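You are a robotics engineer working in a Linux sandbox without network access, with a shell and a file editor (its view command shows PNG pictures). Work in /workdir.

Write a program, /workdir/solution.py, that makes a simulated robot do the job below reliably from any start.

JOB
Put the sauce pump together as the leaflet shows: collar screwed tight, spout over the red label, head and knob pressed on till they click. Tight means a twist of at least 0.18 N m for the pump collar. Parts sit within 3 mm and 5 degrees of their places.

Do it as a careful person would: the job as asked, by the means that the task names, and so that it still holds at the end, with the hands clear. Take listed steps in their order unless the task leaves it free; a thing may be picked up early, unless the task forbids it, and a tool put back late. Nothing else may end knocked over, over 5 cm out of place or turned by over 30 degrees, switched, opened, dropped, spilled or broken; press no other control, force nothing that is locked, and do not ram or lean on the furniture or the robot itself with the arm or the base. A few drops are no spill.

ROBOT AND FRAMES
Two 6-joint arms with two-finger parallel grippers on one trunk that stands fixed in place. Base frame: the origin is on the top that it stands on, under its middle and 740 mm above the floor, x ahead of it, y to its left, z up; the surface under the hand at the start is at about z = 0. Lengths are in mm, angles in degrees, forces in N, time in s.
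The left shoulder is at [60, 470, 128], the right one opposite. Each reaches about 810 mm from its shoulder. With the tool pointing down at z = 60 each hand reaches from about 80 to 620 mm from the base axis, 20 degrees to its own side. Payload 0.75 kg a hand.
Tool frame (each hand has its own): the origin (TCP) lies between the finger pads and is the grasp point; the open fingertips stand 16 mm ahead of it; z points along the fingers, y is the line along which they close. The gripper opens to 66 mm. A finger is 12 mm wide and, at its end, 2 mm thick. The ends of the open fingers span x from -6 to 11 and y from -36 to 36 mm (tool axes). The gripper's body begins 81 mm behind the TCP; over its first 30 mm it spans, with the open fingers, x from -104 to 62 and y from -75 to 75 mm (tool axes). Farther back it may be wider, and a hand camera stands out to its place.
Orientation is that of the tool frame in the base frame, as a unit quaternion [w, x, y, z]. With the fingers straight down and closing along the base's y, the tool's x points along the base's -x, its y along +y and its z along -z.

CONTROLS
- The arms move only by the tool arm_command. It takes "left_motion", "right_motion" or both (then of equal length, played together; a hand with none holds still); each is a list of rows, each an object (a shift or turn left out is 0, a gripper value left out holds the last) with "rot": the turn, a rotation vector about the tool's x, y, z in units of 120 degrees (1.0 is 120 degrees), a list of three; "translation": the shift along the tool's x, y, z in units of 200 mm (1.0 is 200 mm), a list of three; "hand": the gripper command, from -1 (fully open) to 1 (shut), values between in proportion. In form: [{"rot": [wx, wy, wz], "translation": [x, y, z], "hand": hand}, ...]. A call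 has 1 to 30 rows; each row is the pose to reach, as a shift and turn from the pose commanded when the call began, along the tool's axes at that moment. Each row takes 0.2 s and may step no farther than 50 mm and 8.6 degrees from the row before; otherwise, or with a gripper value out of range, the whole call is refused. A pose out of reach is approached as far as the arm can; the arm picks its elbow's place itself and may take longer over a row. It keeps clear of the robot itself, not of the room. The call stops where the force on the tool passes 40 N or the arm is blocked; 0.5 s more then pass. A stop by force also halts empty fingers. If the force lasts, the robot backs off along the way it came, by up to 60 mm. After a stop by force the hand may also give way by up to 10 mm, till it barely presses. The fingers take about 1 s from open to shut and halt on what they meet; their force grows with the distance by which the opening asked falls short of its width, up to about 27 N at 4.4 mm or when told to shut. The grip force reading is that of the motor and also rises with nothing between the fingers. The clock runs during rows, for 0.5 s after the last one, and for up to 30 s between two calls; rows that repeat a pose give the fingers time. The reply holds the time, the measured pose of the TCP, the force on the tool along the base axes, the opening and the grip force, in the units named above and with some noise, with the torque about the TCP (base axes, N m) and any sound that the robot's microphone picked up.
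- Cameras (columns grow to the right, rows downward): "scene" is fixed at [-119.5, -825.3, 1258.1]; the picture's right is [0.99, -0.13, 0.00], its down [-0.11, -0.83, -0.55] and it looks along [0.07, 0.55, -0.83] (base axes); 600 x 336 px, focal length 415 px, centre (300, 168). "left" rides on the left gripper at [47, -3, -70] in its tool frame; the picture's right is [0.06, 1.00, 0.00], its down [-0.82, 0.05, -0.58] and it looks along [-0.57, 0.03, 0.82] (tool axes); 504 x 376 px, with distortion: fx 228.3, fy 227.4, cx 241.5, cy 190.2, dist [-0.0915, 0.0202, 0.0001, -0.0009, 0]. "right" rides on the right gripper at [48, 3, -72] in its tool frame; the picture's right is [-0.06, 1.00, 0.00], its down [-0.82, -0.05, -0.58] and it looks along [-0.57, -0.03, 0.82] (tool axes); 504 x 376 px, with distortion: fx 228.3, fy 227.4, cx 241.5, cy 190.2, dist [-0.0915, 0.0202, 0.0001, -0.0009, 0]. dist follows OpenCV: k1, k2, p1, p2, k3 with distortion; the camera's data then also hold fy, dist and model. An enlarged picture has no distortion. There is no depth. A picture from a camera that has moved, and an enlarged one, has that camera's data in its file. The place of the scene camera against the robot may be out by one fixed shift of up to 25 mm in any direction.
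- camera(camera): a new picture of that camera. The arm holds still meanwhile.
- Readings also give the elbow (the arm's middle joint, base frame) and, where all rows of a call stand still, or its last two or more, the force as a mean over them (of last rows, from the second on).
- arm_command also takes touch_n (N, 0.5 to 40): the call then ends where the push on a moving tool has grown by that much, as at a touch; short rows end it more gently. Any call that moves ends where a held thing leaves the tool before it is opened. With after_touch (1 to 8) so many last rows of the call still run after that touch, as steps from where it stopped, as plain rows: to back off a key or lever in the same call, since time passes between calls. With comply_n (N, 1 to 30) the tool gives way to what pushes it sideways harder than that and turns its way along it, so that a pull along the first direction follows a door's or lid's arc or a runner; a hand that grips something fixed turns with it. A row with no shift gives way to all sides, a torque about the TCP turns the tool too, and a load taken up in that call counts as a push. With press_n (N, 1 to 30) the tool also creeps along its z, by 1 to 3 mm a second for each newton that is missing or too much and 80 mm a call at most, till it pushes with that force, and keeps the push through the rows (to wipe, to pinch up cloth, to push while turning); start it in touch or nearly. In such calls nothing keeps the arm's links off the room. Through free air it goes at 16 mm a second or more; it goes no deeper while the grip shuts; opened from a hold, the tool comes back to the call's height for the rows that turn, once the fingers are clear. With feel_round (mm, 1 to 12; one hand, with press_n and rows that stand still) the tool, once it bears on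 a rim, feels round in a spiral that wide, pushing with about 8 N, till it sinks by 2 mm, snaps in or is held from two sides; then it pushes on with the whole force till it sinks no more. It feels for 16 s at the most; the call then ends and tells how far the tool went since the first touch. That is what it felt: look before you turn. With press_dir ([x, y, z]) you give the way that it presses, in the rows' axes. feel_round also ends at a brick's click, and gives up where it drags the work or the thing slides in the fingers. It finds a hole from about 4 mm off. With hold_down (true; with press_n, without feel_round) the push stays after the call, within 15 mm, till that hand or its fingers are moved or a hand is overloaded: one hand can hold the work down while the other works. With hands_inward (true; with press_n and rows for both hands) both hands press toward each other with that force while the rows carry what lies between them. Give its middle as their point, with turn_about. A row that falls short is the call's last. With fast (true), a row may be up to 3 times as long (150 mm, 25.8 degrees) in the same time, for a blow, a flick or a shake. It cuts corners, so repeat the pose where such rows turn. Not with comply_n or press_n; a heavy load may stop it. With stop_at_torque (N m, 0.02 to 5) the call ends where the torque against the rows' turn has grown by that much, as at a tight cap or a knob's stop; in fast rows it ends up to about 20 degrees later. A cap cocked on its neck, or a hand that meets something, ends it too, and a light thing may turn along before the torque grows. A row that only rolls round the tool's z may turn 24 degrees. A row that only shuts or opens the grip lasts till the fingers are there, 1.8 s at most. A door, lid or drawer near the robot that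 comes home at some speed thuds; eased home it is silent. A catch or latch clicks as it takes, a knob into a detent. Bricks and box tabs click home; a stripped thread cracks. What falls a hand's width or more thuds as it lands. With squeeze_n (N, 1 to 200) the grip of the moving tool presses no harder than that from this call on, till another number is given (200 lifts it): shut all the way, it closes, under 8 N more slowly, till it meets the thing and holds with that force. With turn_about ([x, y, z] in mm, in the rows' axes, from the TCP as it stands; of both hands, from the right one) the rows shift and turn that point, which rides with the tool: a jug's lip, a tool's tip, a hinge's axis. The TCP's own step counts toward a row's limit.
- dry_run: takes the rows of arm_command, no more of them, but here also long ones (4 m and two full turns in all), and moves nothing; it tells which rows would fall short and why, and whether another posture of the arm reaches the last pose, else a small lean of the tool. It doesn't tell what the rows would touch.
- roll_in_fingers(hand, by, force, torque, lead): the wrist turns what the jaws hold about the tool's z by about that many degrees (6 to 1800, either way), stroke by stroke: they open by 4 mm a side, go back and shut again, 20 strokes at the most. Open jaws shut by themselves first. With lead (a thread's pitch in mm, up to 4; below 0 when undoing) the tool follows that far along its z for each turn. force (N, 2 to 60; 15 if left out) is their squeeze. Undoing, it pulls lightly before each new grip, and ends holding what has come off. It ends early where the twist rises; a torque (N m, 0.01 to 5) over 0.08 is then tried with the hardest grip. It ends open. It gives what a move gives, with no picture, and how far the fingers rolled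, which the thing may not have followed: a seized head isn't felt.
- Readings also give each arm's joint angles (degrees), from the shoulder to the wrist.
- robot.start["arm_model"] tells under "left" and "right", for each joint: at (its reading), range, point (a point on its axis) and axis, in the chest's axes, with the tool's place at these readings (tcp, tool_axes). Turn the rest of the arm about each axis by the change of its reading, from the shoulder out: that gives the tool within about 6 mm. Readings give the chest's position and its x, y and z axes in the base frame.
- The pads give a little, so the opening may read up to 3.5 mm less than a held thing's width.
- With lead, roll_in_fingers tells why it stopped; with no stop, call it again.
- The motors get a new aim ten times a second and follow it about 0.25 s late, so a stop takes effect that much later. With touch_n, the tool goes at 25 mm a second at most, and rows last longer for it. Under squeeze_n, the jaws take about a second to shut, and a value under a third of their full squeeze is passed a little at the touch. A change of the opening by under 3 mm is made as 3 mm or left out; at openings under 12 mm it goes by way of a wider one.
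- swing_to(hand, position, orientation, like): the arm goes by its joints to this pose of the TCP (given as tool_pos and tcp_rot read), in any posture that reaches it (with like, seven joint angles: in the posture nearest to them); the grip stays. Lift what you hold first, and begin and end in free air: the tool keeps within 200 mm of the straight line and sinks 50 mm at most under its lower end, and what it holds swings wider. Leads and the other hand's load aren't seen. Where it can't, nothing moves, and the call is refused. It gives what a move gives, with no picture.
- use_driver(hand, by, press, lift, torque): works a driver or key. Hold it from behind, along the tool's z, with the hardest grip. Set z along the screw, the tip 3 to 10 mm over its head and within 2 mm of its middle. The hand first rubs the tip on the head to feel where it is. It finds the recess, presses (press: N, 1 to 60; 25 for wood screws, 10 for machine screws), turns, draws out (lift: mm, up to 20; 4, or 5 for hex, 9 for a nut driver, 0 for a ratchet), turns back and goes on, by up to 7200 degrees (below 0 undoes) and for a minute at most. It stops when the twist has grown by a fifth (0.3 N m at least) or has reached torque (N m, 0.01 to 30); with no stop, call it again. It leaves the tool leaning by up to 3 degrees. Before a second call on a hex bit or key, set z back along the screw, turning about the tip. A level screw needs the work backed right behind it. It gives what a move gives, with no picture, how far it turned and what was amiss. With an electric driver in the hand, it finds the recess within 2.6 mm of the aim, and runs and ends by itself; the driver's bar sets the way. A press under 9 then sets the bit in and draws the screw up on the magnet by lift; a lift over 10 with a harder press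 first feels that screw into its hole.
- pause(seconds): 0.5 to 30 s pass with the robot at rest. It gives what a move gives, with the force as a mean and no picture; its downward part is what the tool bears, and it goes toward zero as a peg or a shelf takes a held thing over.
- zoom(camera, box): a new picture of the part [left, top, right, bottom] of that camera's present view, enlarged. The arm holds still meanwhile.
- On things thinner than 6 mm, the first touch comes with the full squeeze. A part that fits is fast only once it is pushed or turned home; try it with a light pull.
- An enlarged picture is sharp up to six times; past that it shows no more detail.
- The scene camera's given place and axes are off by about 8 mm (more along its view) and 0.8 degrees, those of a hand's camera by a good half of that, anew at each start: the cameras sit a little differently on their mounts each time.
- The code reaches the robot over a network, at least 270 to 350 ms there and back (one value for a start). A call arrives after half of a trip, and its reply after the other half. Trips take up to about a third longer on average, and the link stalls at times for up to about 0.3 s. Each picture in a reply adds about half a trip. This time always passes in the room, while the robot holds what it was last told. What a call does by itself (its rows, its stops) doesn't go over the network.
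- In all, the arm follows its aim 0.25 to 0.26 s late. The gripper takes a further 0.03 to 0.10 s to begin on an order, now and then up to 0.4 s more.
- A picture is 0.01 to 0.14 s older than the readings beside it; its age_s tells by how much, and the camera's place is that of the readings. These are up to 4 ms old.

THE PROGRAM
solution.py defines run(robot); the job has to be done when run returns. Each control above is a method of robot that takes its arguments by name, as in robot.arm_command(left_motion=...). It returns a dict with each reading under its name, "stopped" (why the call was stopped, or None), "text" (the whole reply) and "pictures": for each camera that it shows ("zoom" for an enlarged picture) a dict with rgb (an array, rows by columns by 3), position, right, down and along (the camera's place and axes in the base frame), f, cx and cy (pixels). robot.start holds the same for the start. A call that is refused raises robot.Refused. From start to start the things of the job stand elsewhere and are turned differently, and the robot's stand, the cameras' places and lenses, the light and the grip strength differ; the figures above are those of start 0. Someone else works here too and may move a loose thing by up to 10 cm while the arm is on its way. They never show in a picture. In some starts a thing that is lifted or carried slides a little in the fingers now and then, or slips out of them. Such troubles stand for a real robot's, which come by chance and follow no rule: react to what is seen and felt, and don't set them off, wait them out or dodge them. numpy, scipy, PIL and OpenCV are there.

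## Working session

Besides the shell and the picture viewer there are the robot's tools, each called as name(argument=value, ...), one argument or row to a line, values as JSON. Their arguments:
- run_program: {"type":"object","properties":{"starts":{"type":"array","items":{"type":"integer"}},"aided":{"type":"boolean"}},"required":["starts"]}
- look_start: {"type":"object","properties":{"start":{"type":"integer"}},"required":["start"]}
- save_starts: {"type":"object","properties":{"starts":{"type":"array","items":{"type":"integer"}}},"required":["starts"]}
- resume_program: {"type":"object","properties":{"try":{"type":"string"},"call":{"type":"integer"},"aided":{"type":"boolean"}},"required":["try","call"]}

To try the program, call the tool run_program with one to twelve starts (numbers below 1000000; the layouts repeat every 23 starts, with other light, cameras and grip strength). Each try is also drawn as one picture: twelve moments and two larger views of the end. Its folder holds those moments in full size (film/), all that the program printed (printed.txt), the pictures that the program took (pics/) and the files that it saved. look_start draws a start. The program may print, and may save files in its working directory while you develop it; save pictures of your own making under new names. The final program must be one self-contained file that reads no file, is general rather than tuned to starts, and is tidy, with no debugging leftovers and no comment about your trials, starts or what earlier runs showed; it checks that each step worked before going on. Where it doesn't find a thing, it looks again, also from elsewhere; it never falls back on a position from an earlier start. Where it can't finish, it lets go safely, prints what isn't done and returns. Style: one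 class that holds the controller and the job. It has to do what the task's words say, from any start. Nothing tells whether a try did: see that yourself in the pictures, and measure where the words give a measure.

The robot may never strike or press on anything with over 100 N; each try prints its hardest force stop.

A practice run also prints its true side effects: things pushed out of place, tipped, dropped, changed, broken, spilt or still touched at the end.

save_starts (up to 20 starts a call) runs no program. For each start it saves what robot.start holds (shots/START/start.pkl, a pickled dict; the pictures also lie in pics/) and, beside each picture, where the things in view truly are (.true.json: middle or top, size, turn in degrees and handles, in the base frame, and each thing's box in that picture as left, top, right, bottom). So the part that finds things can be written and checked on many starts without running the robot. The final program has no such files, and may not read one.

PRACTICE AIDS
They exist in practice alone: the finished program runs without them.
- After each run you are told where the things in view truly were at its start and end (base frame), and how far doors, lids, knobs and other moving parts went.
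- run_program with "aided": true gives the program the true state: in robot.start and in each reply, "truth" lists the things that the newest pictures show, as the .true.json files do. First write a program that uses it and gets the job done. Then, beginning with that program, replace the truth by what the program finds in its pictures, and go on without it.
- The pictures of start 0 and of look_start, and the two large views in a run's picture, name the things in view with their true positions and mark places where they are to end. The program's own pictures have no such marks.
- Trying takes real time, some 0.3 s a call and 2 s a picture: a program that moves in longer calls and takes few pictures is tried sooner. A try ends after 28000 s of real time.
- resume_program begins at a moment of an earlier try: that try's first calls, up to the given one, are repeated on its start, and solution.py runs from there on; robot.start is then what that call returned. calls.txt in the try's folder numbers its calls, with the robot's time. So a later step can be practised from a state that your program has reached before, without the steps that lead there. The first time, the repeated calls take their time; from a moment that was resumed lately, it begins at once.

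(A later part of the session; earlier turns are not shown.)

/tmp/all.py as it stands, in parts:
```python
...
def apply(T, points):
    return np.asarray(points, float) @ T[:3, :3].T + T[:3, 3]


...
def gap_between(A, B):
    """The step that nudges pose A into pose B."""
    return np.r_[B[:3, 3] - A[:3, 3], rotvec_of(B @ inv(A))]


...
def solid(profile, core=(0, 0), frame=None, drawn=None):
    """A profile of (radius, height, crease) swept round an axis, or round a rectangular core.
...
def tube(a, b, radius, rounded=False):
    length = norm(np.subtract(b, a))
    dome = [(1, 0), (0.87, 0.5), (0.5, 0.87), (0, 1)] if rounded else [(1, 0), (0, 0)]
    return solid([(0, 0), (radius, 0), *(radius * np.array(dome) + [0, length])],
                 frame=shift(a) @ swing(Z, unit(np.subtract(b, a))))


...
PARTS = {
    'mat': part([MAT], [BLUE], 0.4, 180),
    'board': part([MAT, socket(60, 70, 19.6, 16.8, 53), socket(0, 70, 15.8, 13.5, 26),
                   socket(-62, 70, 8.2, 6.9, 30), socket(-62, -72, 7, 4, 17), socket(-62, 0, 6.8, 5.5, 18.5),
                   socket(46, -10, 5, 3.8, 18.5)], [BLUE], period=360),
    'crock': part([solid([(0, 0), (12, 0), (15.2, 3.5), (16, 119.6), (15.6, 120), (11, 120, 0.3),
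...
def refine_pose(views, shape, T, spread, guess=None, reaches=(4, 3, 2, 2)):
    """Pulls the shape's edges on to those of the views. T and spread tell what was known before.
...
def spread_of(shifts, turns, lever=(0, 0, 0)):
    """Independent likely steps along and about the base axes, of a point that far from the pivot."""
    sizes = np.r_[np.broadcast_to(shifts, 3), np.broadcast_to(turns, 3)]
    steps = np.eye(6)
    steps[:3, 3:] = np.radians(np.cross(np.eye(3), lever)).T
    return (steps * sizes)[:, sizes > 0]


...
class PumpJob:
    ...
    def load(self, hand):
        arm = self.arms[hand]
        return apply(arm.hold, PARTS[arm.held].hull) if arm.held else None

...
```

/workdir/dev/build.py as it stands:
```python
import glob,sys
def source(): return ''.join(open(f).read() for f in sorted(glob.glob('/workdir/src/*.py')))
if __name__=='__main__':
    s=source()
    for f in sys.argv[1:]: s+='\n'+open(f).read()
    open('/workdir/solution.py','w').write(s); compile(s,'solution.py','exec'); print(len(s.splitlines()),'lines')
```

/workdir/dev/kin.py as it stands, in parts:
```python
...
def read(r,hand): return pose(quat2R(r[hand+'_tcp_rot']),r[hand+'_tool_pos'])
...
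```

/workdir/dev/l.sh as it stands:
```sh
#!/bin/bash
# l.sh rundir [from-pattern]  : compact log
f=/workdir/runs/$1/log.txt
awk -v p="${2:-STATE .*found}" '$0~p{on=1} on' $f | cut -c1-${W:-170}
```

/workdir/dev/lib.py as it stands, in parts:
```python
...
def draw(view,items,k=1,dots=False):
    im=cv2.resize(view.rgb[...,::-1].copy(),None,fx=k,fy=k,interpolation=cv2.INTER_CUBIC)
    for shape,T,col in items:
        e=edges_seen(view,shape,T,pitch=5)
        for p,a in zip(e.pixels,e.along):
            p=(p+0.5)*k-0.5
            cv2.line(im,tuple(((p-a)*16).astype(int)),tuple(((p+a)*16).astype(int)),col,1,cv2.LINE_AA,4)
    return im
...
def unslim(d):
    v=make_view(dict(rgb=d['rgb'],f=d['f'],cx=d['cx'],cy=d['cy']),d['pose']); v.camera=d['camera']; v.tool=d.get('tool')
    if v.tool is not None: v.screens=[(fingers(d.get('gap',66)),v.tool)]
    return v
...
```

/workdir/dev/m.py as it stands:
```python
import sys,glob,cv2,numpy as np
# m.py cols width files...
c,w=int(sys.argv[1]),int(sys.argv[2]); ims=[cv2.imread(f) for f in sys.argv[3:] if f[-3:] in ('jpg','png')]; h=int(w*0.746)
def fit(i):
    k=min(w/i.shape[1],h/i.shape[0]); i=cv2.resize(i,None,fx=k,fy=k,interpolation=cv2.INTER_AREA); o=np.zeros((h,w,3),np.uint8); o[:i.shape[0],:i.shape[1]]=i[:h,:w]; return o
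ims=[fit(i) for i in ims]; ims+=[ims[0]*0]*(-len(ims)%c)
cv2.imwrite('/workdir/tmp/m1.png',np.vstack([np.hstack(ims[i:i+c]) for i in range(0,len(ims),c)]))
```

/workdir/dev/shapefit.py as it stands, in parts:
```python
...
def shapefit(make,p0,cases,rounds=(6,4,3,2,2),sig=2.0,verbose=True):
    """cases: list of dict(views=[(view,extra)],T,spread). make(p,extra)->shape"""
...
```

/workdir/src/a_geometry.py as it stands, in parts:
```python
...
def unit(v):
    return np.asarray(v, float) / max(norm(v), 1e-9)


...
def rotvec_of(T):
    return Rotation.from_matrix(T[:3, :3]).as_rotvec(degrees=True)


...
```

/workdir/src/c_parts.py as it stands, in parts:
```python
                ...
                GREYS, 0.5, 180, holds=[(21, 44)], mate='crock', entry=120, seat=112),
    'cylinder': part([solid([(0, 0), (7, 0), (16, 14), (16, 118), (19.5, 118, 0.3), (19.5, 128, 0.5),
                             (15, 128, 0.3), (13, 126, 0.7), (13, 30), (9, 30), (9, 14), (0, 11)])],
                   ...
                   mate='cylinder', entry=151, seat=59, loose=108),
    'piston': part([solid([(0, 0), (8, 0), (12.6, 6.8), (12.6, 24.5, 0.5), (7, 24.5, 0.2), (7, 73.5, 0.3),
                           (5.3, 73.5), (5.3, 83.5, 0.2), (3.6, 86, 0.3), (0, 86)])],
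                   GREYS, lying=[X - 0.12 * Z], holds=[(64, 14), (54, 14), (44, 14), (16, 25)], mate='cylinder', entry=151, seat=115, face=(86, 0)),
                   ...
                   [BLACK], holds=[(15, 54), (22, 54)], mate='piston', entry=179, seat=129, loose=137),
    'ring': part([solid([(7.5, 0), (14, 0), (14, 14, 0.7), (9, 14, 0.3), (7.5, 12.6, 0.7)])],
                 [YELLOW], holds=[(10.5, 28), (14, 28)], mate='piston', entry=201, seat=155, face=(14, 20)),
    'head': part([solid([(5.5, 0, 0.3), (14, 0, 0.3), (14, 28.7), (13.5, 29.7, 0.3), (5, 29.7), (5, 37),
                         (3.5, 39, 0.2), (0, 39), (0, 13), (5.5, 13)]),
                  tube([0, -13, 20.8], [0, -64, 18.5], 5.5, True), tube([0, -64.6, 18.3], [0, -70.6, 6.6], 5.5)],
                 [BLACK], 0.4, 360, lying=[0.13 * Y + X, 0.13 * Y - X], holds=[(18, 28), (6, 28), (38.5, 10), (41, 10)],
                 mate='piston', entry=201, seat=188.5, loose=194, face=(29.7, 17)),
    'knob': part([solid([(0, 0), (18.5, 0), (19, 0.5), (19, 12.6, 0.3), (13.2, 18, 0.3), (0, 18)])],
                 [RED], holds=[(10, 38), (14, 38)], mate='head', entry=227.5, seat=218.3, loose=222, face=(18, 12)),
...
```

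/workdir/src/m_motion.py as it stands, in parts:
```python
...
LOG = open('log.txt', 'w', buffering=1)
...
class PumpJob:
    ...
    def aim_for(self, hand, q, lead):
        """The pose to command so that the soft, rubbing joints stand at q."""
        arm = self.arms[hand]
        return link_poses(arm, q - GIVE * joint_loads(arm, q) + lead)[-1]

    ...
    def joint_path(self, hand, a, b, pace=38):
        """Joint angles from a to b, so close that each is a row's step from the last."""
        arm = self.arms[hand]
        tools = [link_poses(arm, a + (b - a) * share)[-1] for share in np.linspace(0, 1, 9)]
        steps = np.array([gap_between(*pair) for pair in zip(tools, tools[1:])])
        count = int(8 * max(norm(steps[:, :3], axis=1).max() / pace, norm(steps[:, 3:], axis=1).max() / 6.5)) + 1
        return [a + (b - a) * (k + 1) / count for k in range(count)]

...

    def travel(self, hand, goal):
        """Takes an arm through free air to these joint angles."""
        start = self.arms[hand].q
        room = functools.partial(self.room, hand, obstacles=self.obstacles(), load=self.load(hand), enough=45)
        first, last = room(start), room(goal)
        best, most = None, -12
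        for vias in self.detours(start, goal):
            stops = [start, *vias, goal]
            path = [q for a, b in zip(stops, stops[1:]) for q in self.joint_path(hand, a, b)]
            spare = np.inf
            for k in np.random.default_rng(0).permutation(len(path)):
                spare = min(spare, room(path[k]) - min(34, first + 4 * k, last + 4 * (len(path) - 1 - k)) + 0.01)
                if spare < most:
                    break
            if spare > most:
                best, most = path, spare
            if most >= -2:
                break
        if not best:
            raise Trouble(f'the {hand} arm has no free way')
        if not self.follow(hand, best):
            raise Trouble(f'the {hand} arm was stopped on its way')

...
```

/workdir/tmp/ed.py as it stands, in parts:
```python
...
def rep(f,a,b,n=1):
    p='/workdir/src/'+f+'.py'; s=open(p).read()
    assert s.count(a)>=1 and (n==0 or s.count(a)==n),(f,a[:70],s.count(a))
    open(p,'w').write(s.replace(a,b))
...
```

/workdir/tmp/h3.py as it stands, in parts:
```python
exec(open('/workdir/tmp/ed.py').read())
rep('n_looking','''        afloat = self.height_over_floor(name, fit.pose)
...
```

```bash
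cd /workdir && cat > tmp/k1.py <<'E'
import sys; sys.path.insert(0,'dev')
from lib import *
exec(open('dev/shapefit.py').read())
fs=sorted(glob.glob('runs/026_*/fits/*_knob.pkl')+glob.glob('runs/024*/fits/*_knob.pkl'))
cases=[]
for f in fs:
    d,name,T,pose,poses,t=pickle.load(open(f,'rb'))
    if d['camera']=='scene' or not t or norm(apply(pose,PARTS[name].middle)-t['centre'])>9: continue
    v=unslim(d); cases.append(dict(views=[(v,0)],T=pose,spread=spread_of(2,[3,3,0]),f=f))
print(len(cases),t)
mk=lambda p,x:[solid([(0,0),(p[0],0),(19,p[1]),(19,p[2],.3),(p[3],p[4],.3),(0,p[4])])]
p=shapefit(mk,[18.5,.5,12.6,13.2,18],cases,rounds=(8,6,4,3,2,2),sig=[.3,.3,2,2,2])
ims=[draw(c['views'][0][0],[(mk(p,0),c['pose'],(0,255,0))]) for c in cases[::max(1,len(cases)//12)][:12]]
for i,im in enumerate(ims): cv2.imwrite(f'tmp/k_{i:02d}.jpg',im)
print(np.round([refine_pose([c['views'][0][0]],mk(p,0),c['pose'],c['spread']).seen for c in cases],2))
print(np.round([refine_pose([c['views'][0][0]],PARTS['knob'].shape,c['T'],c['spread']).seen for c in cases],2))
print(np.round([norm(gap_between(c['T'],c['pose'])[:2]) for c in cases],1))
E
python3 tmp/k1.py && python3 dev/m.py 4 400 tmp/k_*.jpg
```

```text
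48 {'name': 'pump knob', 'centre': [-68.0, -168.0, 9.0], 'size': [38.0, 38.0, 18.0], 'yaw': -164.0, 'tilt': 0, 'foot_top_z': [0.0, 18.0]}
p [17.14, 1.89, 13.54, 12.94, 18.18] 
sd [0.05 0.04 0.04 0.01 0.04] 
rms [0.41 0.42 0.35 0.27 0.3  0.3  0.34 0.27 0.28 0.3  0.32 0.38 0.28 0.4  0.43 0.39 0.31 0.34 0.35 0.37 0.37 0.39 0.27 0.34 0.44 0.4  0.35 0.38 0.39 0.39 0.36
 0.49 0.4  0.4  0.35 0.47 0.28 0.38 0.38 0.43 0.38 0.43 0.39 0.38 0.4  0.39 0.31 0.38] 
w [0.44 0.42 0.43 0.52 0.5  0.49 0.46 0.52 0.51 0.49 0.47 0.41 0.52 0.4  0.34 0.37 0.42 0.37 0.37 0.36 0.37 0.39 0.49 0.43 0.35 0.38 0.42 0.42 0.41 0.4  0.42
 0.33 0.39 0.39 0.43 0.37 0.5  0.41 0.44 0.4  0.45 0.41 0.43 0.44 0.42 0.42 0.49 0.41]
[0.82 0.79 0.74 0.83 0.82 0.81 0.78 0.84 0.82 0.81 0.79 0.77 0.82 0.76 0.64 0.67 0.68 0.63 0.63 0.63 0.64 0.73 0.81 0.77 0.68 0.67 0.7  0.7  0.71 0.68 0.7
 0.62 0.67 0.68 0.71 0.71 0.83 0.79 0.81 0.76 0.79 0.77 0.78 0.79 0.76 0.79 0.84 0.79]
[0.78 0.78 0.74 0.84 0.82 0.81 0.78 0.84 0.83 0.8  0.79 0.78 0.75 0.76 0.67 0.56 0.54 0.51 0.49 0.47 0.48 0.71 0.79 0.73 0.71 0.57 0.51 0.48 0.48 0.49 0.49
 0.55 0.49 0.51 0.52 0.6  0.82 0.75 0.78 0.72 0.6  0.59 0.6  0.6  0.58 0.77 0.8  0.76]
[1.1 0.7 0.3 0.3 0.2 0.2 0.3 0.2 0.2 0.2 0.3 1.7 0.5 1.9 0.3 0.1 1.1 1.6 1.4 1.5 1.5 0.3 0.  0.  0.2 0.1 1.1 1.8 1.9 1.9 1.9 1.7 1.5 1.3 1.1 0.3 0.  0.1 0.4
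 0.4 0.3 0.4 0.5 0.5 0.6 0.3 0.1 0.2]
```

View /workdir/tmp/m1.png

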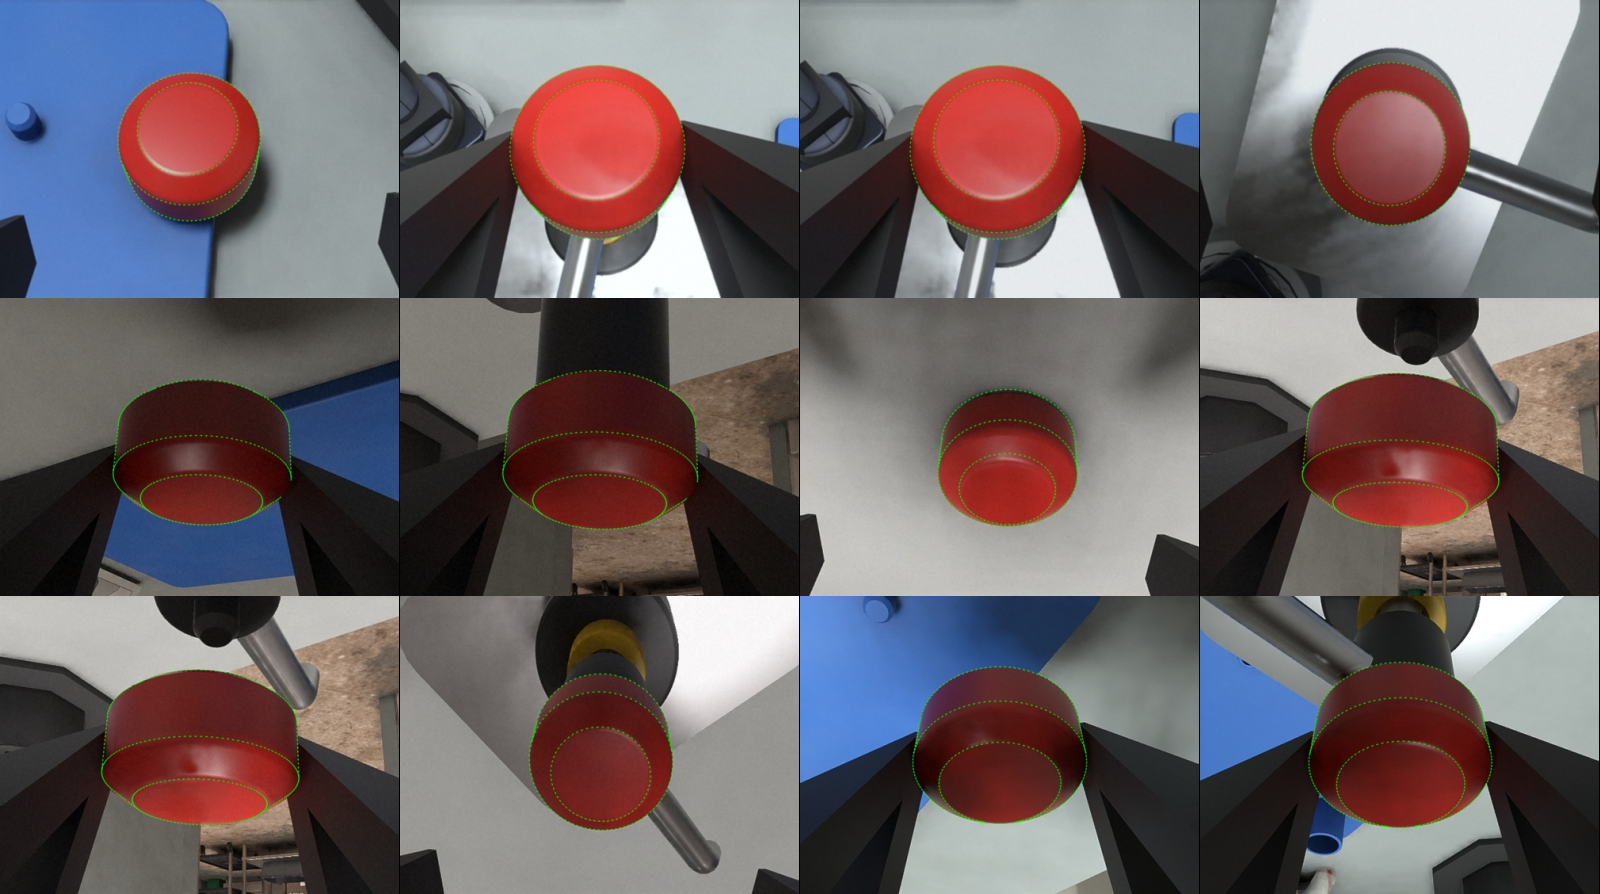

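```bash
cd /workdir && cat > tmp/k2.py <<'E'
import sys; sys.path.insert(0,'dev')
from lib import *
exec(open('dev/shapefit.py').read())
name=sys.argv[1]
M={
'knob':(lambda p,x:[solid([(0,0),(p[0],0),(19,p[1]),(19,p[2],.3),(p[4],p[5]),(p[3],18,.3),(0,18)])],[17.1,1.9,13.2,13,17.3,15]),
'collar':(lambda p,x:[solid([(23.5,0),(p[0],0),(27,p[1]),(27,p[2]),(p[3],26,.5),(p[4],26,.7),(p[5],p[6]),(23.5,22.4)])],[26.5,.5,24.4,25.6,7.6,7.6,22.4]),
'ring':(lambda p,x:[solid([(7.5,0),(p[0],0),(14,p[1]),(14,p[2]),(p[3],14,.7),(p[4],14,.3),(p[5],p[6],.7)])],[13.6,.4,13.6,13.6,9,7.5,12.6]),
'piston':(lambda p,x:[solid([(0,0),(p[0],0),(12.6,p[1]),(p[2],p[3],.5),(p[4],p[3],.2),(p[4],p[5],.3),(p[6],p[7]),(p[6],p[8],.2),(p[9],86,.3),(0,86)])],[8,6.8,12.6,24.5,7,73.5,5.3,73.6,83.5,3.6]),
'cylinder':(lambda p,x:[solid([(0,0),(p[0],0),(p[1],p[2]),(p[1],p[3]),(19.5,p[4],.3),(19.5,p[5]),(p[6],128,.5),(p[7],128,.3),(p[8],p[9],.7),(13,30),(9,30),(9,14),(0,11)])],[7,16,14,118,118.1,127.6,19.1,15,13,126]),
'head':(lambda p,x:[solid([(5.5,0,.3),(p[0],0,.3),(14,p[1]),(14,p[2]),(p[3],p[4],.3),(p[5],p[4]),(p[5],p[6]),(p[7],p[8],.2),(0,p[8]),(0,13),(5.5,13)]),tube([0,-13,p[9]],[0,p[10],p[11]],p[12],True),tube([0,p[13],p[14]],[0,p[15],p[16]],p[12])],[13.6,.4,28.7,13.5,29.7,5,37,3.5,39,20.8,-64,18.5,5.5,-64.6,18.3,-70.6,6.6]),
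}
fs=sorted(glob.glob(f'runs/02[456]_*/fits/*_{name}.pkl'))
cases=[]
for f in fs:
    d,name,T,pose,poses,t=pickle.load(open(f,'rb'))
    if d['camera']=='scene' or not t or norm(apply(pose,PARTS[name].middle)-t['centre'])>9: continue
    v=unslim(d); v.screens+=[(PARTS[n].shape,P) for n,P in poses.items() if n not in(name,'mat','board')]
    del v.steepness
    cases.append(dict(views=[(v,0)],T=pose,spread=spread_of(2,[3,3,3]),f=f))
    if len(cases)>200: break
cases=cases[::len(cases)//45+1]
mk,p0=M[name]; print(name,len(cases),t['size'] if t else '',p0)
p=shapefit(mk,p0,cases,rounds=(6,4,3,2,2),sig=1,verbose=False); print(p.round(1).tolist())
ims=[draw(c['views'][0][0],[(mk(p,0),c['pose'],(0,255,0))]) for c in cases[::max(1,len(cases)//12)][:12]]
for i,im in enumerate(ims): cv2.imwrite(f'tmp/k_{name}_{i:02d}.jpg',im)
a=np.array([refine_pose([c['views'][0][0]],mk(p,0),c['pose'],c['spread']).seen for c in cases])
b=np.array([refine_pose([c['views'][0][0]],PARTS[name].shape,c['T'],c['spread']).seen for c in cases])
print('new',np.percentile(a,[10,50,90]),'old',np.percentile(b,[10,50,90]),'moved',np.percentile([norm(gap_between(c['T'],c['pose'])[:3]) for c in cases],[50,90,100]))
E
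(for n in knob collar ring; do python3 tmp/k2.py $n; done > tmp/o1.txt 2>&1 &) ; for n in piston cylinder head; do python3 tmp/k2.py $n; done; sleep 5; cat tmp/o1.txt
```

```text
piston 30 [25.0, 25.0, 86.0] [8, 6.8, 12.6, 24.5, 7, 73.5, 5.3, 73.6, 83.5, 3.6]
[7.0, 8.2, 12.6, 25.5, 6.9, 73.2, 5.3, 74.0, 83.6, 3.6]
new [0.62 0.72 0.81] old [0.62 0.7  0.79] moved [0.99 1.74 1.95]
cylinder 31 [39.0, 39.0, 128.0] [7, 16, 14, 118, 118.1, 127.6, 19.1, 15, 13, 126]
[7.0, 16.1, 14.4, 117.6, 117.9, 127.5, 19.4, 15.0, 13.0, 125.7]
new [0.7  0.83 0.95] old [0.69 0.82 0.94] moved [0.36 0.67 1.68]
head 28 [28.0, 89.0, 39.0] [13.6, 0.4, 28.7, 13.5, 29.7, 5, 37, 3.5, 39, 20.8, -64, 18.5, 5.5, -64.6, 18.3, -70.6, 6.6]
[12.9, 0.8, 29.0, 13.6, 30.0, 5.0, 37.3, 3.4, 39.4, 21.3, -63.8, 19.2, 5.4, -65.7, 16.6, -70.6, 7.2]
new [0.65 0.75 0.8 ] old [0.63 0.75 0.8 ] moved [0.4  1.31 4.17]
knob 25 [38.0, 38.0, 18.0] [17.1, 1.9, 13.2, 13, 17.3, 15]
[17.4, 1.7, 13.4, 12.8, 18.2, 14.4]
new [0.7  0.76 0.84] old [0.49 0.67 0.81] moved [0.79 1.89 5.19]
collar 30 [54.0, 54.0, 26.0] [26.5, 0.5, 24.4, 25.6, 7.6, 7.6, 22.4]
[27.1, 1.3, 24.4, 25.6, 7.6, 7.7, 23.5]
new [0.65 0.73 0.82] old [0.63 0.71 0.82] moved [0.11 0.34 0.58]
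ring 36 [28.0, 28.0, 14.0] [13.6, 0.4, 13.6, 13.6, 9, 7.5, 12.6]
[13.6, 1.1, 13.4, 13.8, 9.0, 7.5, 12.4]
new [0.75 0.81 0.86] old [0.75 0.78 0.81] moved [1.14 1.58 2.09]
```

```bash
cd /workdir && cat tmp/ed.py && cat > tmp/e1.py <<'E'
exec(open('tmp/ed.py').read())
f='src/c_parts.py'
rep(f,"(0, 0), (18.5, 0), (19, 0.5), (19, 12.6, 0.3), (13.2, 18, 0.3), (0, 18)","(0, 0), (17.4, 0), (19, 1.7), (19, 13.4, 0.3), (18.2, 14.4), (12.8, 18, 0.3), (0, 18)")
rep(f,"""(0, 0), (8, 0), (12.6, 6.8), (12.6, 24.5, 0.5), (7, 24.5, 0.2), (7, 73.5, 0.3),
                           (5.3, 73.5), (5.3, 83.5, 0.2)""","""(0, 0), (7, 0), (12.6, 8.2), (12.6, 25.5, 0.5), (6.9, 25.5, 0.2), (6.9, 73.2, 0.3),
                           (5.3, 74), (5.3, 83.6, 0.2)""")
rep(f,"(7.5, 0), (14, 0), (14, 14, 0.7), (9, 14, 0.3), (7.5, 12.6, 0.7)","(7.5, 0), (13.6, 0), (14, 1.1), (14, 13.4), (13.8, 14, 0.7), (9, 14, 0.3), (7.5, 12.4, 0.7)")
rep(f,"""(5.5, 0, 0.3), (14, 0, 0.3), (14, 28.7), (13.5, 29.7, 0.3), (5, 29.7), (5, 37),
                         (3.5, 39, 0.2), (0, 39)""","""(5.5, 0, 0.3), (12.9, 0, 0.3), (14, 0.8), (14, 29), (13.6, 30, 0.3), (5, 30), (5, 37.3),
                         (3.4, 39.3, 0.2), (0, 39.3)""")
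rep(f,"tube([0, -13, 20.8], [0, -64, 18.5], 5.5, True), tube([0, -64.6, 18.3], [0, -70.6, 6.6], 5.5)","tube([0, -13, 21.3], [0, -63.8, 19.2], 5.4, True), tube([0, -65.7, 16.6], [0, -70.6, 7.2], 5.4)")
rep(f,"face=(29.7, 17)","face=(30, 17)")
rep(f,"(16, 14), (16, 118), (19.5, 118, 0.3), (19.5, 128, 0.5),","(16.1, 14.4), (16.1, 117.7), (19.5, 117.9, 0.3), (19.5, 128, 0.5),")
f='src/m_motion.py'
rep(f,'''    def travel(self, hand, goal):''','''    def allowed(self, hand, path):
        """Whether the robot's own guard lets an arm go along this path of joint angles."""
        arm = self.arms[hand]
        rows, last = [], np.zeros(3)
        for q in path[::-(len(path) // 30 + 1)][::-1]:
            step = inv(self.aim_for(hand, arm.q, 0)) @ self.aim_for(hand, q, 0)
            short = rotvec_of(step)
            last = min(short, short - 360 * unit(short), key=lambda way: norm(way - last))
            rows.append({'translation': (step[:3, 3] / 200).tolist(), 'rot': (last / 120).tolist()})
        try:
            text = self.robot.dry_run(**{hand + '_motion': rows})['text']
            if 'short' in text: print('  dry', text[:200], file=LOG)
            return "robot's body" not in text
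        except self.robot.Refused as e:
            print('  dry refused', e, file=LOG)
            return True

    def way_through(self, hand, stops):
        stops = [self.arms[hand].q, *stops]
        return [q for a, b in zip(stops, stops[1:]) for q in self.joint_path(hand, a, b)]

    def travel(self, hand, goal):''')
rep(f,'''            stops = [start, *vias, goal]
            path = [q for a, b in zip(stops, stops[1:]) for q in self.joint_path(hand, a, b)]
''','''            path = self.way_through(hand, [*vias, goal])
''')
E
grep -n "def unit" -A4 src/a_geometry.py; cat src/a_geometry.py | sed -n 1,86p
```

```text
import sys
def rep(f,a,b,n=1):
    p='/workdir/src/'+f+'.py'; s=open(p).read()
    assert s.count(a)>=1 and (n==0 or s.count(a)==n),(f,a[:70],s.count(a))
    open(p,'w').write(s.replace(a,b))
def cut(f,a,b,new):
    """replace from the start of a up to (not including) b"""
    p='/workdir/src/'+f+'.py'; s=open(p).read()
    i=s.index(a); j=len(s) if b is None else s.index(b,i+1)
    open(p,'w').write(s[:i]+new+s[j:])
25:def unit(v):
26-    return np.asarray(v, float) / max(norm(v), 1e-9)
27-
28-
29-def wrap(angle):
"""Puts the sauce pump together as its leaflet shows.

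Every part is known by its shape. It is found by fitting that shape's edges to the pictures,
picked up, measured again in the fingers, and steered to its seat by the hand's camera.
Lengths are in mm and angles in degrees; a pose is a 4 x 4 matrix in the base frame.
"""
import functools
import itertools
import re
from types import SimpleNamespace

import cv2
import numpy as np
from numpy.linalg import inv, norm
from scipy.optimize import least_squares
from scipy.spatial import ConvexHull
from scipy.spatial.distance import cdist
from scipy.spatial.transform import Rotation

# ---------------------------------------------------------------- poses

X, Y, Z = np.eye(3)


def unit(v):
    return np.asarray(v, float) / max(norm(v), 1e-9)


def wrap(angle):
    return (angle + 180) % 360 - 180


def heading(v):
    return np.degrees(np.arctan2(v[1], v[0]))


def angle_between(a, b):
    return np.degrees(np.arctan2(norm(np.cross(a, b)), np.dot(a, b)))


def turn(rotvec):
    """The pose that turns by a rotation vector."""
    T = np.eye(4)
    T[:3, :3] = cv2.Rodrigues(np.radians(np.asarray(rotvec, float)))[0]
    return T


def shift(v):
    T = np.eye(4)
    T[:3, 3] = v
    return T


def rotvec_of(T):
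    return Rotation.from_matrix(T[:3, :3]).as_rotvec(degrees=True)


def apply(T, points):
    return np.asarray(points, float) @ T[:3, :3].T + T[:3, 3]


def swing(a, b):
    """The least turn that takes direction a to direction b."""
    axis = np.cross(a, b)
    if norm(axis) < 1e-6:
        axis = np.cross(a, [0.6, 0.8, 0.01])
    return turn(unit(axis) * angle_between(a, b))


def nudged(T, step, about=None):
    """T shifted by step[:3] and turned by step[3:], in base axes, about a point (its origin)."""
    about = T[:3, 3] if about is None else about
    return shift(about + step[:3]) @ turn(step[3:]) @ shift(-about) @ T


def gap_between(A, B):
    """The step that nudges pose A into pose B."""
    return np.r_[B[:3, 3] - A[:3, 3], rotvec_of(B @ inv(A))]


def stages(A, B, far, wide):
    """Poses from after A up to B, each no farther from the last than a shift and a turn."""
    step = gap_between(A, B)
    count = int(max(norm(step[:3]) / far, norm(step[3:]) / wide)) + 1
    return [nudged(A, step * (k + 1) / count) for k in range(count)]
```

```bash
cd /workdir && grep -B6 -A2 "6.9, 6.9, 6.8" runs/026_start35/log.txt | cut -c1-160; grep -h "steer" runs/026_start{24,35,36}/log.txt | awk -F'[][]' '{n=split($2,a,","); if (a[1]+0>4.5) print}' | cut -c1-140
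```

```text
  fit 353 collar right 0.71/0.71 288 moved [ 0.3  0.  -0.2 -0.   0.  -0. ] tilt 0.2 vs truth [1.  2.3 2.5] 0
  steer right 2 [1.1]
   dq [  0.8 -10.8  -4.4   0.6  44.2   1.6]
   dq [  0.8 -10.8  -4.4   0.6  44.1   1.6]
   dq [ 2.1  2.1 -1.3  0.5  0.5  1.9]
   dq [ 2.5  1.9 -1.1 -1.   0.7  2.8]
  steer right 1.5 [6.9, 6.9, 6.8, 6.7, 6.8, 6.8, 2.9, 2.5, 1.5]
at grip [-0.25 -1.44 -0.57  0.11 -0.05 -0.08]
gap 51.6 54 29.1
  steer right 2 [6.9, 6.7, 6.6, 6.6, 6.6, 6.5, 6.5, 6.4, 6.3, 6.3, 6.3, 6.3, 6.3, 6.3]
  steer right 1.5 [20.9, 20.9, 20.9, 20.9, 20.9, 20.9, 20.8, 20.8, 20.8, 20.8, 20.8, 20.8, 20.8, 20.8]
  steer right 2 [14.3, 14.1, 14.0, 13.9, 13.8, 13.8, 13.7, 13.7, 13.6, 13.6, 13.6, 13.5, 13.4, 13.4]
  steer right 1.5 [28.6, 28.5, 28.5, 28.5, 28.4, 28.4, 28.4, 28.4, 28.4, 28.4, 28.3, 28.3, 28.3, 28.3]
  steer right 1.5 [6.9, 6.9, 6.8, 6.7, 6.8, 6.8, 2.9, 2.5, 1.5]
```

run_program(
  starts=[46,27,37,44],
  aided=true,
)

```text
start 46: the program ran to its end; ended at 2508 s after 1315 calls; force stops 0; side effects: none; picture: runs/029_start46/film.png
truly, at the start (base frame, mm): sauce crock middle [115.0, -111.0, 60.0], turned -146.0 degrees; crock lid middle [-242.0, -268.0, 23.0], turned 54.0 degrees; pump cylinder middle [64.0, 287.0, 64.0], turned -42.0 degrees; valve ball middle [240.0, 59.0, 16.0], turned 145.0 degrees; pump spring middle [44.0, 86.0, 12.0], turned 130.0 degrees; pump piston middle [-49.0, -65.0, 43.0], turned -88.0 degrees; portion ring middle [182.0, 74.0, 15.0], turned 129.0 degrees; pump collar middle [-192.0, -436.0, 19.0], turned 31.0 degrees; spout head middle [266.0, 127.0, 28.0], turned 45.0 degrees; pump knob middle [-68.0, -168.0, 9.0], turned -164.0 degrees; glass cloth middle [326.0, 383.0, 24.0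], its own corners [[303.0, 286.0, 13.0], [243.0, 407.0, 1.0], [336.0, 401.0, 58.0], [478.0, 349.0, 2.0]], 25% lying open; blue peg board middle [205.0, 120.0, 27.0], turned 45.0 degrees
truly, at the end (base frame, mm): sauce crock middle [115.0, -111.0, 60.0], turned -146.0 degrees; crock lid middle [114.0, -112.0, 127.0], turned 34.0 degrees; pump cylinder middle [115.0, -112.0, 87.0], turned 5.0 degrees; valve ball middle [115.0, -112.0, 42.0], turned -74.0 degrees; pump spring middle [-21.0, 116.0, 12.0], turned 9.0 degrees; pump piston middle [-49.0, -65.0, 43.0], turned -88.0 degrees; portion ring middle [182.0, 74.0, 15.0], turned 129.0 degrees; pump collar middle [-192.0, -436.0, 19.0], turned 31.0 degrees; spout head middle [266.0, 127.0, 28.0], turned 45.0 degrees; pump knob middle [-68.0, -168.0, 9.0], turned -164.0 degrees; glass cloth middle [326.0, 383.0, 24.0], its own corners [[303.0, 286.0, 13.0], [243.0, 407.0, 1.0], [336.0, 401.0, 58.0], [478.0, 349.0, 2.0]], 25% lying open
Not done: spring, piston, collar, ring, head, knob

start 27: the program ran to its end; ended at 1562 s after 788 calls; force stops 0; side effects: none; picture: runs/029_start27/film.png
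truly, at the start (base frame, mm): sauce crock middle [188.0, 54.0, 60.0], turned 57.0 degrees; crock lid middle [-138.0, -178.0, 23.0], turned 30.0 degrees; pump cylinder middle [139.0, 305.0, 64.0], turned -82.0 degrees; valve ball middle [284.0, 182.0, 16.0], turned 111.0 degrees; pump spring middle [179.0, 412.0, 31.0], turned 25.0 degrees; pump piston middle [245.0, -74.0, 43.0], turned -143.0 degrees; portion ring middle [358.0, 148.0, 15.0], turned 90.0 degrees; pump collar middle [129.0, -90.0, 13.0], turned -59.0 degrees; spout head middle [259.0, 215.0, 18.0], turned 38.0 degrees; pump knob middle [-94.0, -344.0, 14.0], turned -96.0 degrees; blue peg board middle [311.0, 226.0, 27.0], turned 45.0 degrees; glass cloth middle [432.0, 489.0, 24.0], its own corners [[409.0, 392.0, 13.0], [349.0, 513.0, 1.0], [442.0, 507.0, 58.0], [584.0, 455.0, 2.0]], 25% lying open
truly, at the end (base frame, mm): sauce crock middle [189.0, 53.0, 60.0], turned 56.0 degrees; crock lid middle [189.0, 53.0, 127.0], turned 56.0 degrees; pump cylinder middle [189.0, 53.0, 87.0], turned -85.0 degrees; valve ball middle [189.0, 53.0, 42.0], turned 64.0 degrees; pump spring middle [190.0, 53.0, 90.0], turned -26.0 degrees; pump piston middle [190.0, 53.0, 158.0], turned 154.0 degrees; portion ring middle [190.0, 53.0, 162.0], turned 12.0 degrees; pump collar middle [189.0, 53.0, 142.0], turned -162.0 degrees; spout head middle [215.0, 36.0, 208.0], turned 56.0 degrees; pump knob middle [190.0, 53.0, 228.0], turned 96.0 degrees; glass cloth middle [432.0, 489.0, 24.0], its own corners [[409.0, 392.0, 13.0], [349.0, 513.0, 1.0], [442.0, 507.0, 58.0], [584.0, 455.0, 2.0]], 25% lying open; blue peg board middle [311.0, 226.0, 27.0], turned 45.0 degrees

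start 37: the program ran to its end; ended at 1731 s after 721 calls; force stops 0; side effects: none; picture: runs/029_start37/film.png
truly, at the start (base frame, mm): sauce crock middle [214.0, 76.0, 60.0], turned 23.0 degrees; crock lid middle [-93.0, -177.0, 23.0], turned 57.0 degrees; pump cylinder middle [401.0, 397.0, 64.0], turned -165.0 degrees; valve ball middle [298.0, 219.0, 26.0], turned -38.0 degrees; pump spring middle [377.0, 93.0, 31.0], turned 149.0 degrees; pump piston middle [210.0, 358.0, 43.0], turned -26.0 degrees; portion ring middle [401.0, 200.0, 15.0], turned 138.0 degrees; pump collar middle [44.0, -291.0, 18.0], turned 152.0 degrees; spout head middle [408.0, 268.0, 28.0], turned 45.0 degrees; pump knob middle [103.0, -341.0, 9.0], turned 35.0 degrees; blue peg board middle [346.0, 262.0, 27.0], turned 45.0 degrees; glass cloth middle [468.0, 524.0, 24.0], its own corners [[444.0, 428.0, 13.0], [384.0, 549.0, 1.0], [477.0, 543.0, 58.0], [620.0, 490.0, 2.0]], 25% lying open
truly, at the end (base frame, mm): sauce crock middle [214.0, 76.0, 60.0], turned 18.0 degrees; crock lid middle [213.0, 76.0, 127.0], turned -162.0 degrees; pump cylinder middle [213.0, 77.0, 87.0], turned 152.0 degrees; valve ball middle [213.0, 77.0, 42.0], turned 140.0 degrees; pump piston middle [213.0, 77.0, 158.0], turned -81.0 degrees; portion ring middle [214.0, 77.0, 162.0], turned -8.0 degrees; pump collar middle [213.0, 76.0, 142.0], turned 162.0 degrees; spout head middle [223.0, 48.0, 208.0], turned 19.0 degrees; pump knob middle [103.0, -341.0, 9.0], turned 35.0 degrees; glass cloth middle [468.0, 524.0, 24.0], its own corners [[444.0, 428.0, 13.0], [384.0, 549.0, 1.0], [477.0, 543.0, 58.0], [620.0, 490.0, 2.0]], 25% lying open; blue peg board middle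 [345.0, 263.0, 27.0], turned 45.0 degrees
Not done: knob

start 44: the program ran to its end; ended at 887 s after 394 calls; force stops 3, the hardest at 59 N; side effects: none; picture: runs/029_start44/film.png
truly, at the start (base frame, mm): sauce crock middle [179.0, 6.0, 60.0], turned 46.0 degrees; crock lid middle [-151.0, -176.0, 23.0], turned 48.0 degrees; pump cylinder middle [90.0, 350.0, 64.0], turned 65.0 degrees; valve ball middle [298.0, 90.0, 23.0], turned 47.0 degrees; pump spring middle [181.0, -146.0, 31.0], turned 131.0 degrees; pump piston middle [73.0, 249.0, 43.0], turned -105.0 degrees; portion ring middle [245.0, 139.0, 15.0], turned 47.0 degrees; pump collar middle [23.0, -209.0, 19.0], turned 68.0 degrees; spout head middle [321.0, 194.0, 18.0], turned 45.0 degrees; pump knob middle [-90.0, -336.0, 17.0], turned -141.0 degrees; blue peg board middle [287.0, 184.0, 27.0], turned 47.0 degrees; glass cloth middle [397.0, 453.0, 24.0], its own corners [[373.0, 357.0, 13.0], [314.0, 478.0, 1.0], [406.0, 472.0, 58.0], [549.0, 420.0, 2.0]], 25% lying open
truly, at the end (base frame, mm): sauce crock middle [183.0, -2.0, 60.0], turned 52.0 degrees; crock lid middle [185.0, 3.0, 133.0], turned 55.0 degrees; pump cylinder middle [185.0, 5.0, 93.0], turned 116.0 degrees; valve ball middle [298.0, 90.0, 23.0], turned 47.0 degrees; pump spring middle [181.0, -146.0, 31.0], turned 131.0 degrees; pump piston middle [73.0, 249.0, 43.0], turned -105.0 degrees; portion ring middle [245.0, 139.0, 15.0], turned 47.0 degrees; pump collar middle [23.0, -209.0, 19.0], turned 68.0 degrees; spout head middle [321.0, 194.0, 18.0], turned 45.0 degrees; pump knob middle [-90.0, -336.0, 17.0], turned -141.0 degrees; glass cloth middle [397.0, 453.0, 24.0], its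 own corners [[373.0, 357.0, 13.0], [314.0, 478.0, 1.0], [406.0, 472.0, 58.0], [549.0, 420.0, 2.0]], 25% lying open; blue peg board middle [287.0, 184.0, 27.0], turned 47.0 degrees
Not done: cylinder, ball, spring, piston, collar, ring, head, knob
```

```bash
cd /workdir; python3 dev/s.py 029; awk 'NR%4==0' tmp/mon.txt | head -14
```

```text
029_start27 cpu 208 mem 715 lid R (15,21,0) 64 0.87; cylinder L (-60,127,0) 59 0.58; ball L (0,10,0) 35 0.98; ball L (-15,10,3.5) 35 0.65; spring L (0,54,0) 44 1.0; piston L (15,64,0) 34 0.89; collar L (0,15,0) 66.0 0.96; scr left -315 0.0; ring L (0,10.5,0) 48 0.98; head L (90,6,0) 48 0.45; sp0.1; knob R (-60,14,0) 58 0.41; sp0.3; END
029_start37 cpu 220 mem 700 lid R (15,21,0) 64 0.83; cylinder L (45,127,0) 59 0.59; ball L (-30,10,0) 35 0.79; spring L (0,54,0) 44 0.98; piston L (0,64,0) 34 0.98; collar R (-45,15,0) 66.0 0.69; scr right -135 29.9999; ring L (-30,10.5,0) 48 0.74; head L (0,18,0) 48 0.91; sp16.2; sp-0.5; 
   !! no hand can take the knob where it lies @707; 
   !! no hand can take the knob where it lies @709; 
   !! no hand can take the knob where it lies @711; 
   !! no hand can take the knob where it lies @713; 
   !! no hand can take the knob where it lies @715; 
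   !! no hand can take the knob where it lies @717; END
029_start44 cpu 142 mem 588 ERR ball [-7.5 -0.2 -7.5]; lid R (0,21,0) 64 0.96; cylinder L (-45,127,0) 59 0.47; 
   stopped stopped in row 1 (left hand): the force on the tool passed its limit at 59 N (the readings are from af; 
   !! the left hand was stopped @193; 
   !! the cylinder is not home @231; 
   !! the cylinder is not home @270; 
   stopped stopped in row 17 (left hand): the force on the tool passed its limit at 40 N (the readings are from a; 
   !! the cylinder is not home @307; 
   stopped stopped in row 18 (left hand): the force on the tool passed its limit at 40 N (the readings are from a; 
   !! the cylinder is not home @351; 
   !! the cylinder is not home @390; END
029_start46 cpu 477 mem 653 ERR spring None; lid R (0,21,0) 64 0.95; cylinder L (-60,127,0) 59 0.58; ball L (30,10,0) 35 0.79; 
   !! the spring is nowhere to be seen @427; 
   !! the spring is nowhere to be seen @561; 
   !! the spring is nowhere to be seen @722; 
   !! the spring is nowhere to be seen @924; 
   !! the spring is nowhere to be seen @1162; spring L (30,44,0) 44 1.16; 
   !! the spring is not where it was @1311; END
18:25:31 1.48 0.76 0.40 1310 2674
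18:29:31 1.29 1.46 0.80 2287 1697
18:33:31 0.36 0.90 0.73 2272 1711
18:37:31 0.20 0.54 0.61 2293 1691
18:41:31 0.41 0.44 0.55 2273 1711
18:45:31 0.11 0.27 0.45 1877 2107
18:49:31 0.15 0.22 0.38 1889 2095
18:53:32 0.43 0.34 0.39 1869 2115
18:57:32 0.59 0.37 0.38 1313 2670
19:01:32 0.32 0.39 0.39 715 3268
19:05:32 0.10 0.25 0.33 360 3624
19:09:32 0.00 0.11 0.25 332 3651
19:13:32 0.00 0.04 0.18 312 3672
19:17:32 0.00 0.01 0.13 296 3688
```

```bash
cd /workdir && W=200 dev/l.sh 029_start44 'STATE .*_lid' | grep -v '^   dq' | head -60; sed -n 183,194p runs/029_start44/calls.txt
```

```text
STATE 138_lid call 138
  TRUE lid ([179.0, 7.0, 127.0], [112.0, 141.0], 46.0, 0)
  TRUE crock ([179.0, 7.0, 60.0], [0.0, 120.0], 46.0, 0)
grip cylinder left (-45, 127, 0) 59 0.47
  fit 153 cylinder left 0.89/0.89 219 moved [ 0.8 -0.3 -0.2  0.  -0.   0. ] tilt 0.2 vs truth [-1.7 -2.5 -0.2] 0
  fit 155 cylinder left 0.90/0.90 235 moved [-0.3 -0.3  0.1 -0.1  0.  -0. ] tilt 0.2 vs truth [-2.  -2.7 -0.1] 0
  steer left 2 [1.1]
  steer left 1.5 [0.9]
at grip [-0.56  0.66  0.01 -0.12  0.04 -0.14]
gap 37.5 39 33.0
  fit 160 cylinder left 0.95/0.95 126 moved [-0.1 -0.4  0.  -0.1  0.2 -0. ] tilt 0.5 vs truth [-1.8 -2.8 -0.4] 0
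  fit 163 cylinder left 0.83/0.83 127 moved [-0.2  0.1 -0.   0.1  0.2  0.1] tilt 0.5 vs truth [-0.5 -2.5 -0.1] 1
  fit 164 lid left 0.71/0.71 254 moved [ 0.   1.4  2.4 -0.1  0.  -0.2] tilt 0.1 vs truth [-0.5 -1.8  1.9] 0
  fit 167 cylinder left 0.93/0.93 127 moved [ 0.3  0.4  0.1  0.4 -0.3  0.1] tilt 0.2 vs truth [-0.6 -2.3  0.9] 1
  steer left 0.9 [3.0, 0.8]
  fit 170 cylinder left 0.92/0.92 127 moved [ 0.2  0.2  0.1  0.2 -0.2  0. ] tilt 0.4 vs truth [-0.6 -1.3 -0.2] 0
  steer left 1.2 [0.6]
  st h115 172 lag [ 0.4 -0.7 -0.7 -0.1  0.  -0. ] F [0.1, -0.7, -1.2] M [-0.1, -0.08, 0.06] gap 37.5  []
  st h109 173 lag [ 0.7 -1.1 -1.4  0.1 -0.   0.3] F [4.1, -7.2, 1.7] M [0.13, -0.03, -0.05] gap 37.5  []
  st h103 174 lag [ 0.1 -0.6  0.1  0.   0.1  0. ] F [3.1, -4.8, 2.4] M [0.19, -0.04, -0.04] gap 37.5  []
  st h97 175 lag [ 0.2 -0.8  0.4 -0.  -0.1  0.1] F [0.6, -2.7, 0.2] M [0.0, -0.08, 0.02] gap 37.5  []
  st h91 176 lag [ 0.4 -0.8  0.  -0.1  0.1  0.1] F [0.1, -0.6, 0.2] M [-0.07, -0.09, 0.06] gap 37.5  []
  st h76 177 lag [-0.2 -0.1  1.  -0.   0.1  0.1] F [-1.1, 1.9, -1.4] M [-0.03, -0.04, -0.05] gap 37.5  []
  st h61 178 lag [-0.1  0.4 -0.7  0.   0.   0.3] F [-3.1, 5.8, -3.1] M [-0.11, -0.12, 0.08] gap 37.5  []
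  st h46 179 lag [ 0.3 -0.8 -0.3  0.1  0.   0.3] F [1.1, -2.1, -0.8] M [-0.09, 0.08, -0.12] gap 37.5  []
  st h31 180 lag [-0.5 -0.2 -0.3 -0.1  0.1  0.3] F [1.8, -1.9, 0.4] M [-0.01, -0.1, 0.04] gap 37.5  []
  st h16 181 lag [-0.  -0.9  0.2  0.2  0.3  0.3] F [1.4, -1.5, -1.5] M [0.04, 0.05, 0.01] gap 37.5  []
  st h10 182 lag [ 0.  -0.1  0.  -0.1 -0.   0.2] F [1.0, -0.9, -0.3] M [0.02, -0.11, -0.09] gap 37.5  []
  st h4 183 lag [-0.5 -0.4 -0.1 -0.1  0.2  0.3] F [-1.6, 0.9, -2.2] M [-0.06, -0.08, 0.04] gap 37.5  []
  st h-2 187 lag [-0.7 -1.4  5.1 -0.6  0.2  0.4] F [1.7, -2.9, 2.4] M [0.05, 0.14, -0.07] gap 37.5  []
  st h-4 191 lag [-0.6 -2.   7.2 -0.9  0.1  0.5] F [3.3, -2.7, 5.7] M [0.19, 0.14, -0.1] gap 37.5  []
  fit 192 cylinder left 0.90/0.90 129 moved [ 1.4  1.  -0.2  0.8 -1.   0.1] tilt 0.9 vs truth [ 0.2 -2.9  0.1] 1
stopped stopped in row 1 (left hand): the force on the tool passed its limit at 59 N (the readings are from after the stop); the commanded pose is now the measured one
TROUBLE the left hand was stopped
cpu 125 mem 588
STATE 193_trouble call 193
  fit 201 lid left 0.58/0.58 226 moved [ 6.5  0.8  5.4  1.2 -1.9  9.3] tilt 2.2 vs truth [-1.  -1.  -2.1] 4
  fit 202 cylinder left 0.72/0.72 195 moved [1.1 0.7 6.4 1.6 0.8 0. ] tilt 1.8 vs truth [ 0.7 -3.6 -0.6] 4
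inspect cylinder [0.3 2.6 6.4] 1.8
  fit 206 cylinder left 0.65/0.65 142 moved [ 2.3 -1.3 -0.1  0.   0.   0. ] tilt 0.0 vs truth [ 1.9 -5.6 -0.7] 4
  steer left 1.2 [1.6, 1.0]
  st press 3 210 lag [ 0.4  0.7  7.1 -0.8 -0.2 -0.1] F [-0.9, 5.4, 3.2] M [-0.06, 0.0, -0.02] gap 31.8  []
  st press 0 211 lag [ 0.4  0.5  9.9 -0.5 -0.2 -0.2] F [-2.6, 8.2, 3.1] M [0.0, 0.0, -0.01] gap 31.8  []
  st press -3 212 lag [ 0.4  0.4 12.8 -0.5 -0.5 -0. ] F [-0.7, 2.2, 9.6] M [0.26, 0.03, -0.02] gap 31.8  []
  st press -6 213 lag [ 0.4  0.1 15.7 -0.5 -0.3  0.1] F [-2.5, 7.5, 9.8] M [0.13, -0.18, 0.02] gap 32.0  []
  st press -9 214 lag [ 0.4 -0.4 18.5 -0.3 -0.2  0.1] F [-1.3, 4.3, 13.7] M [0.43, -0.16, 0.0] gap 32.0  []
  st press -12 215 lag [ 0.3 -0.6 21.4 -0.7 -0.2  0.1] F [-0.7, 1.0, 17.9] M [0.44, -0.17, 0.01] gap 32.0  []
  st press -15 216 lag [ 0.3 -0.8 24.4 -0.8 -0.3  0.1] F [0.3, 0.2, 20.8] M [0.49, -0.16, 0.01] gap 32.0  []
  st press -18 217 lag [ 0.5 -0.7 27.3 -0.7 -0.2 -0.1] F [-1.2, 5.4, 19.4] M [0.44, -0.17, -0.02] gap 31.8  []
  st press -21 218 lag [ 0.5 -0.8 30.2 -0.7 -0.1  0. ] F [0.0, 3.0, 21.4] M [0.38, -0.19, 0.02] gap 31.8  []
  st press -24 219 lag [ 0.4 -1.  33.2 -0.7 -0.1  0. ] F [-1.5, 6.8, 20.9] M [0.27, -0.19, 0.0] gap 31.8  []
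  st press -27 220 lag [ 0.3 -1.  36.2 -0.8 -0.2  0. ] F [-0.9, 3.4, 26.1] M [0.34, -0.22, 0.01] gap 31.8  []
  st press -30 221 lag [ 0.3 -1.1 39.1 -0.7 -0.2  0. ] F [-1.3, 4.7, 25.7] M [0.28, -0.21, -0.02] gap 31.8  []
  st press -33 222 lag [ 0.2 -1.1 42.1 -0.9 -0.3 -0. ] F [-2.4, 9.6, 26.0] M [0.31, -0.16, -0.01] gap 31.8  []
  st press -36 223 lag [ 0.1 -0.9 45.1 -0.7 -0.4 -0. ] F [-2.8, 9.5, 28.6] M [0.31, -0.22, -0.03] gap 31.8  []
  fit 229 lid left 0.49/0.49 226 moved [0.  0.6 4.1 0.4 1.  0.1] tilt 1.1 vs truth [ 1.9 -0.  -2.4] 4
  fit 230 cylinder left 0.76/0.76 192 moved [-1.3 -0.1  5.4  2.6 -0.1 -0. ] tilt 2.6 vs truth [ 0.8 -3.2 -1.6] 4
  fit 231 cylinder left 0.79/0.79 183 moved [-1.1 -0.1 -4.   2.6 -0.3 -0. ] tilt 2.6 vs truth [ 1.1 -3.2 -1.5] 4
inspect cylinder [-0.7  2.8  5.6] 2.6
TROUBLE the cylinder is not home
183 393.5 s arm_command
184 395.3 s arm_command
185 400.4 s arm_command
186 405.4 s arm_command
187 410.5 s arm_command
188 412.6 s arm_command
189 417.6 s arm_command
190 422.7 s arm_command
191 427.8 s arm_command
192 428.1 s zoom
193 429.4 s arm_command
194 430.7 s arm_command
```

```bash
cd /workdir && cp solution.py tmp/sol_029.py && ls runs/029_start44/ runs/029_start44/film | head -40 && python3 dev/m.py 3 500 runs/029_start44/fits/0{170,192,201,202,206}*.jpg && cat > solution.py <<'E'
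def run(robot):
    print(robot.start['text'])
E
```

```text
runs/029_start44/:
calls.txt
film
film.png
fits
log.txt
pics
printed.txt
solution.py
state_138_lid.pkl
state_193_trouble.pkl
state_231_trouble.pkl
state_270_trouble.pkl
state_307_trouble.pkl
state_351_trouble.pkl
state_390_trouble.pkl
state_99_found.pkl

runs/029_start44/film:
00_0s.png
01_22s.png
02_56s.png
03_103s.png
04_150s.png
05_208s.png
06_279s.png
07_353s.png
08_440s.png
09_610s.png
10_752s.png
11_887s.png
```

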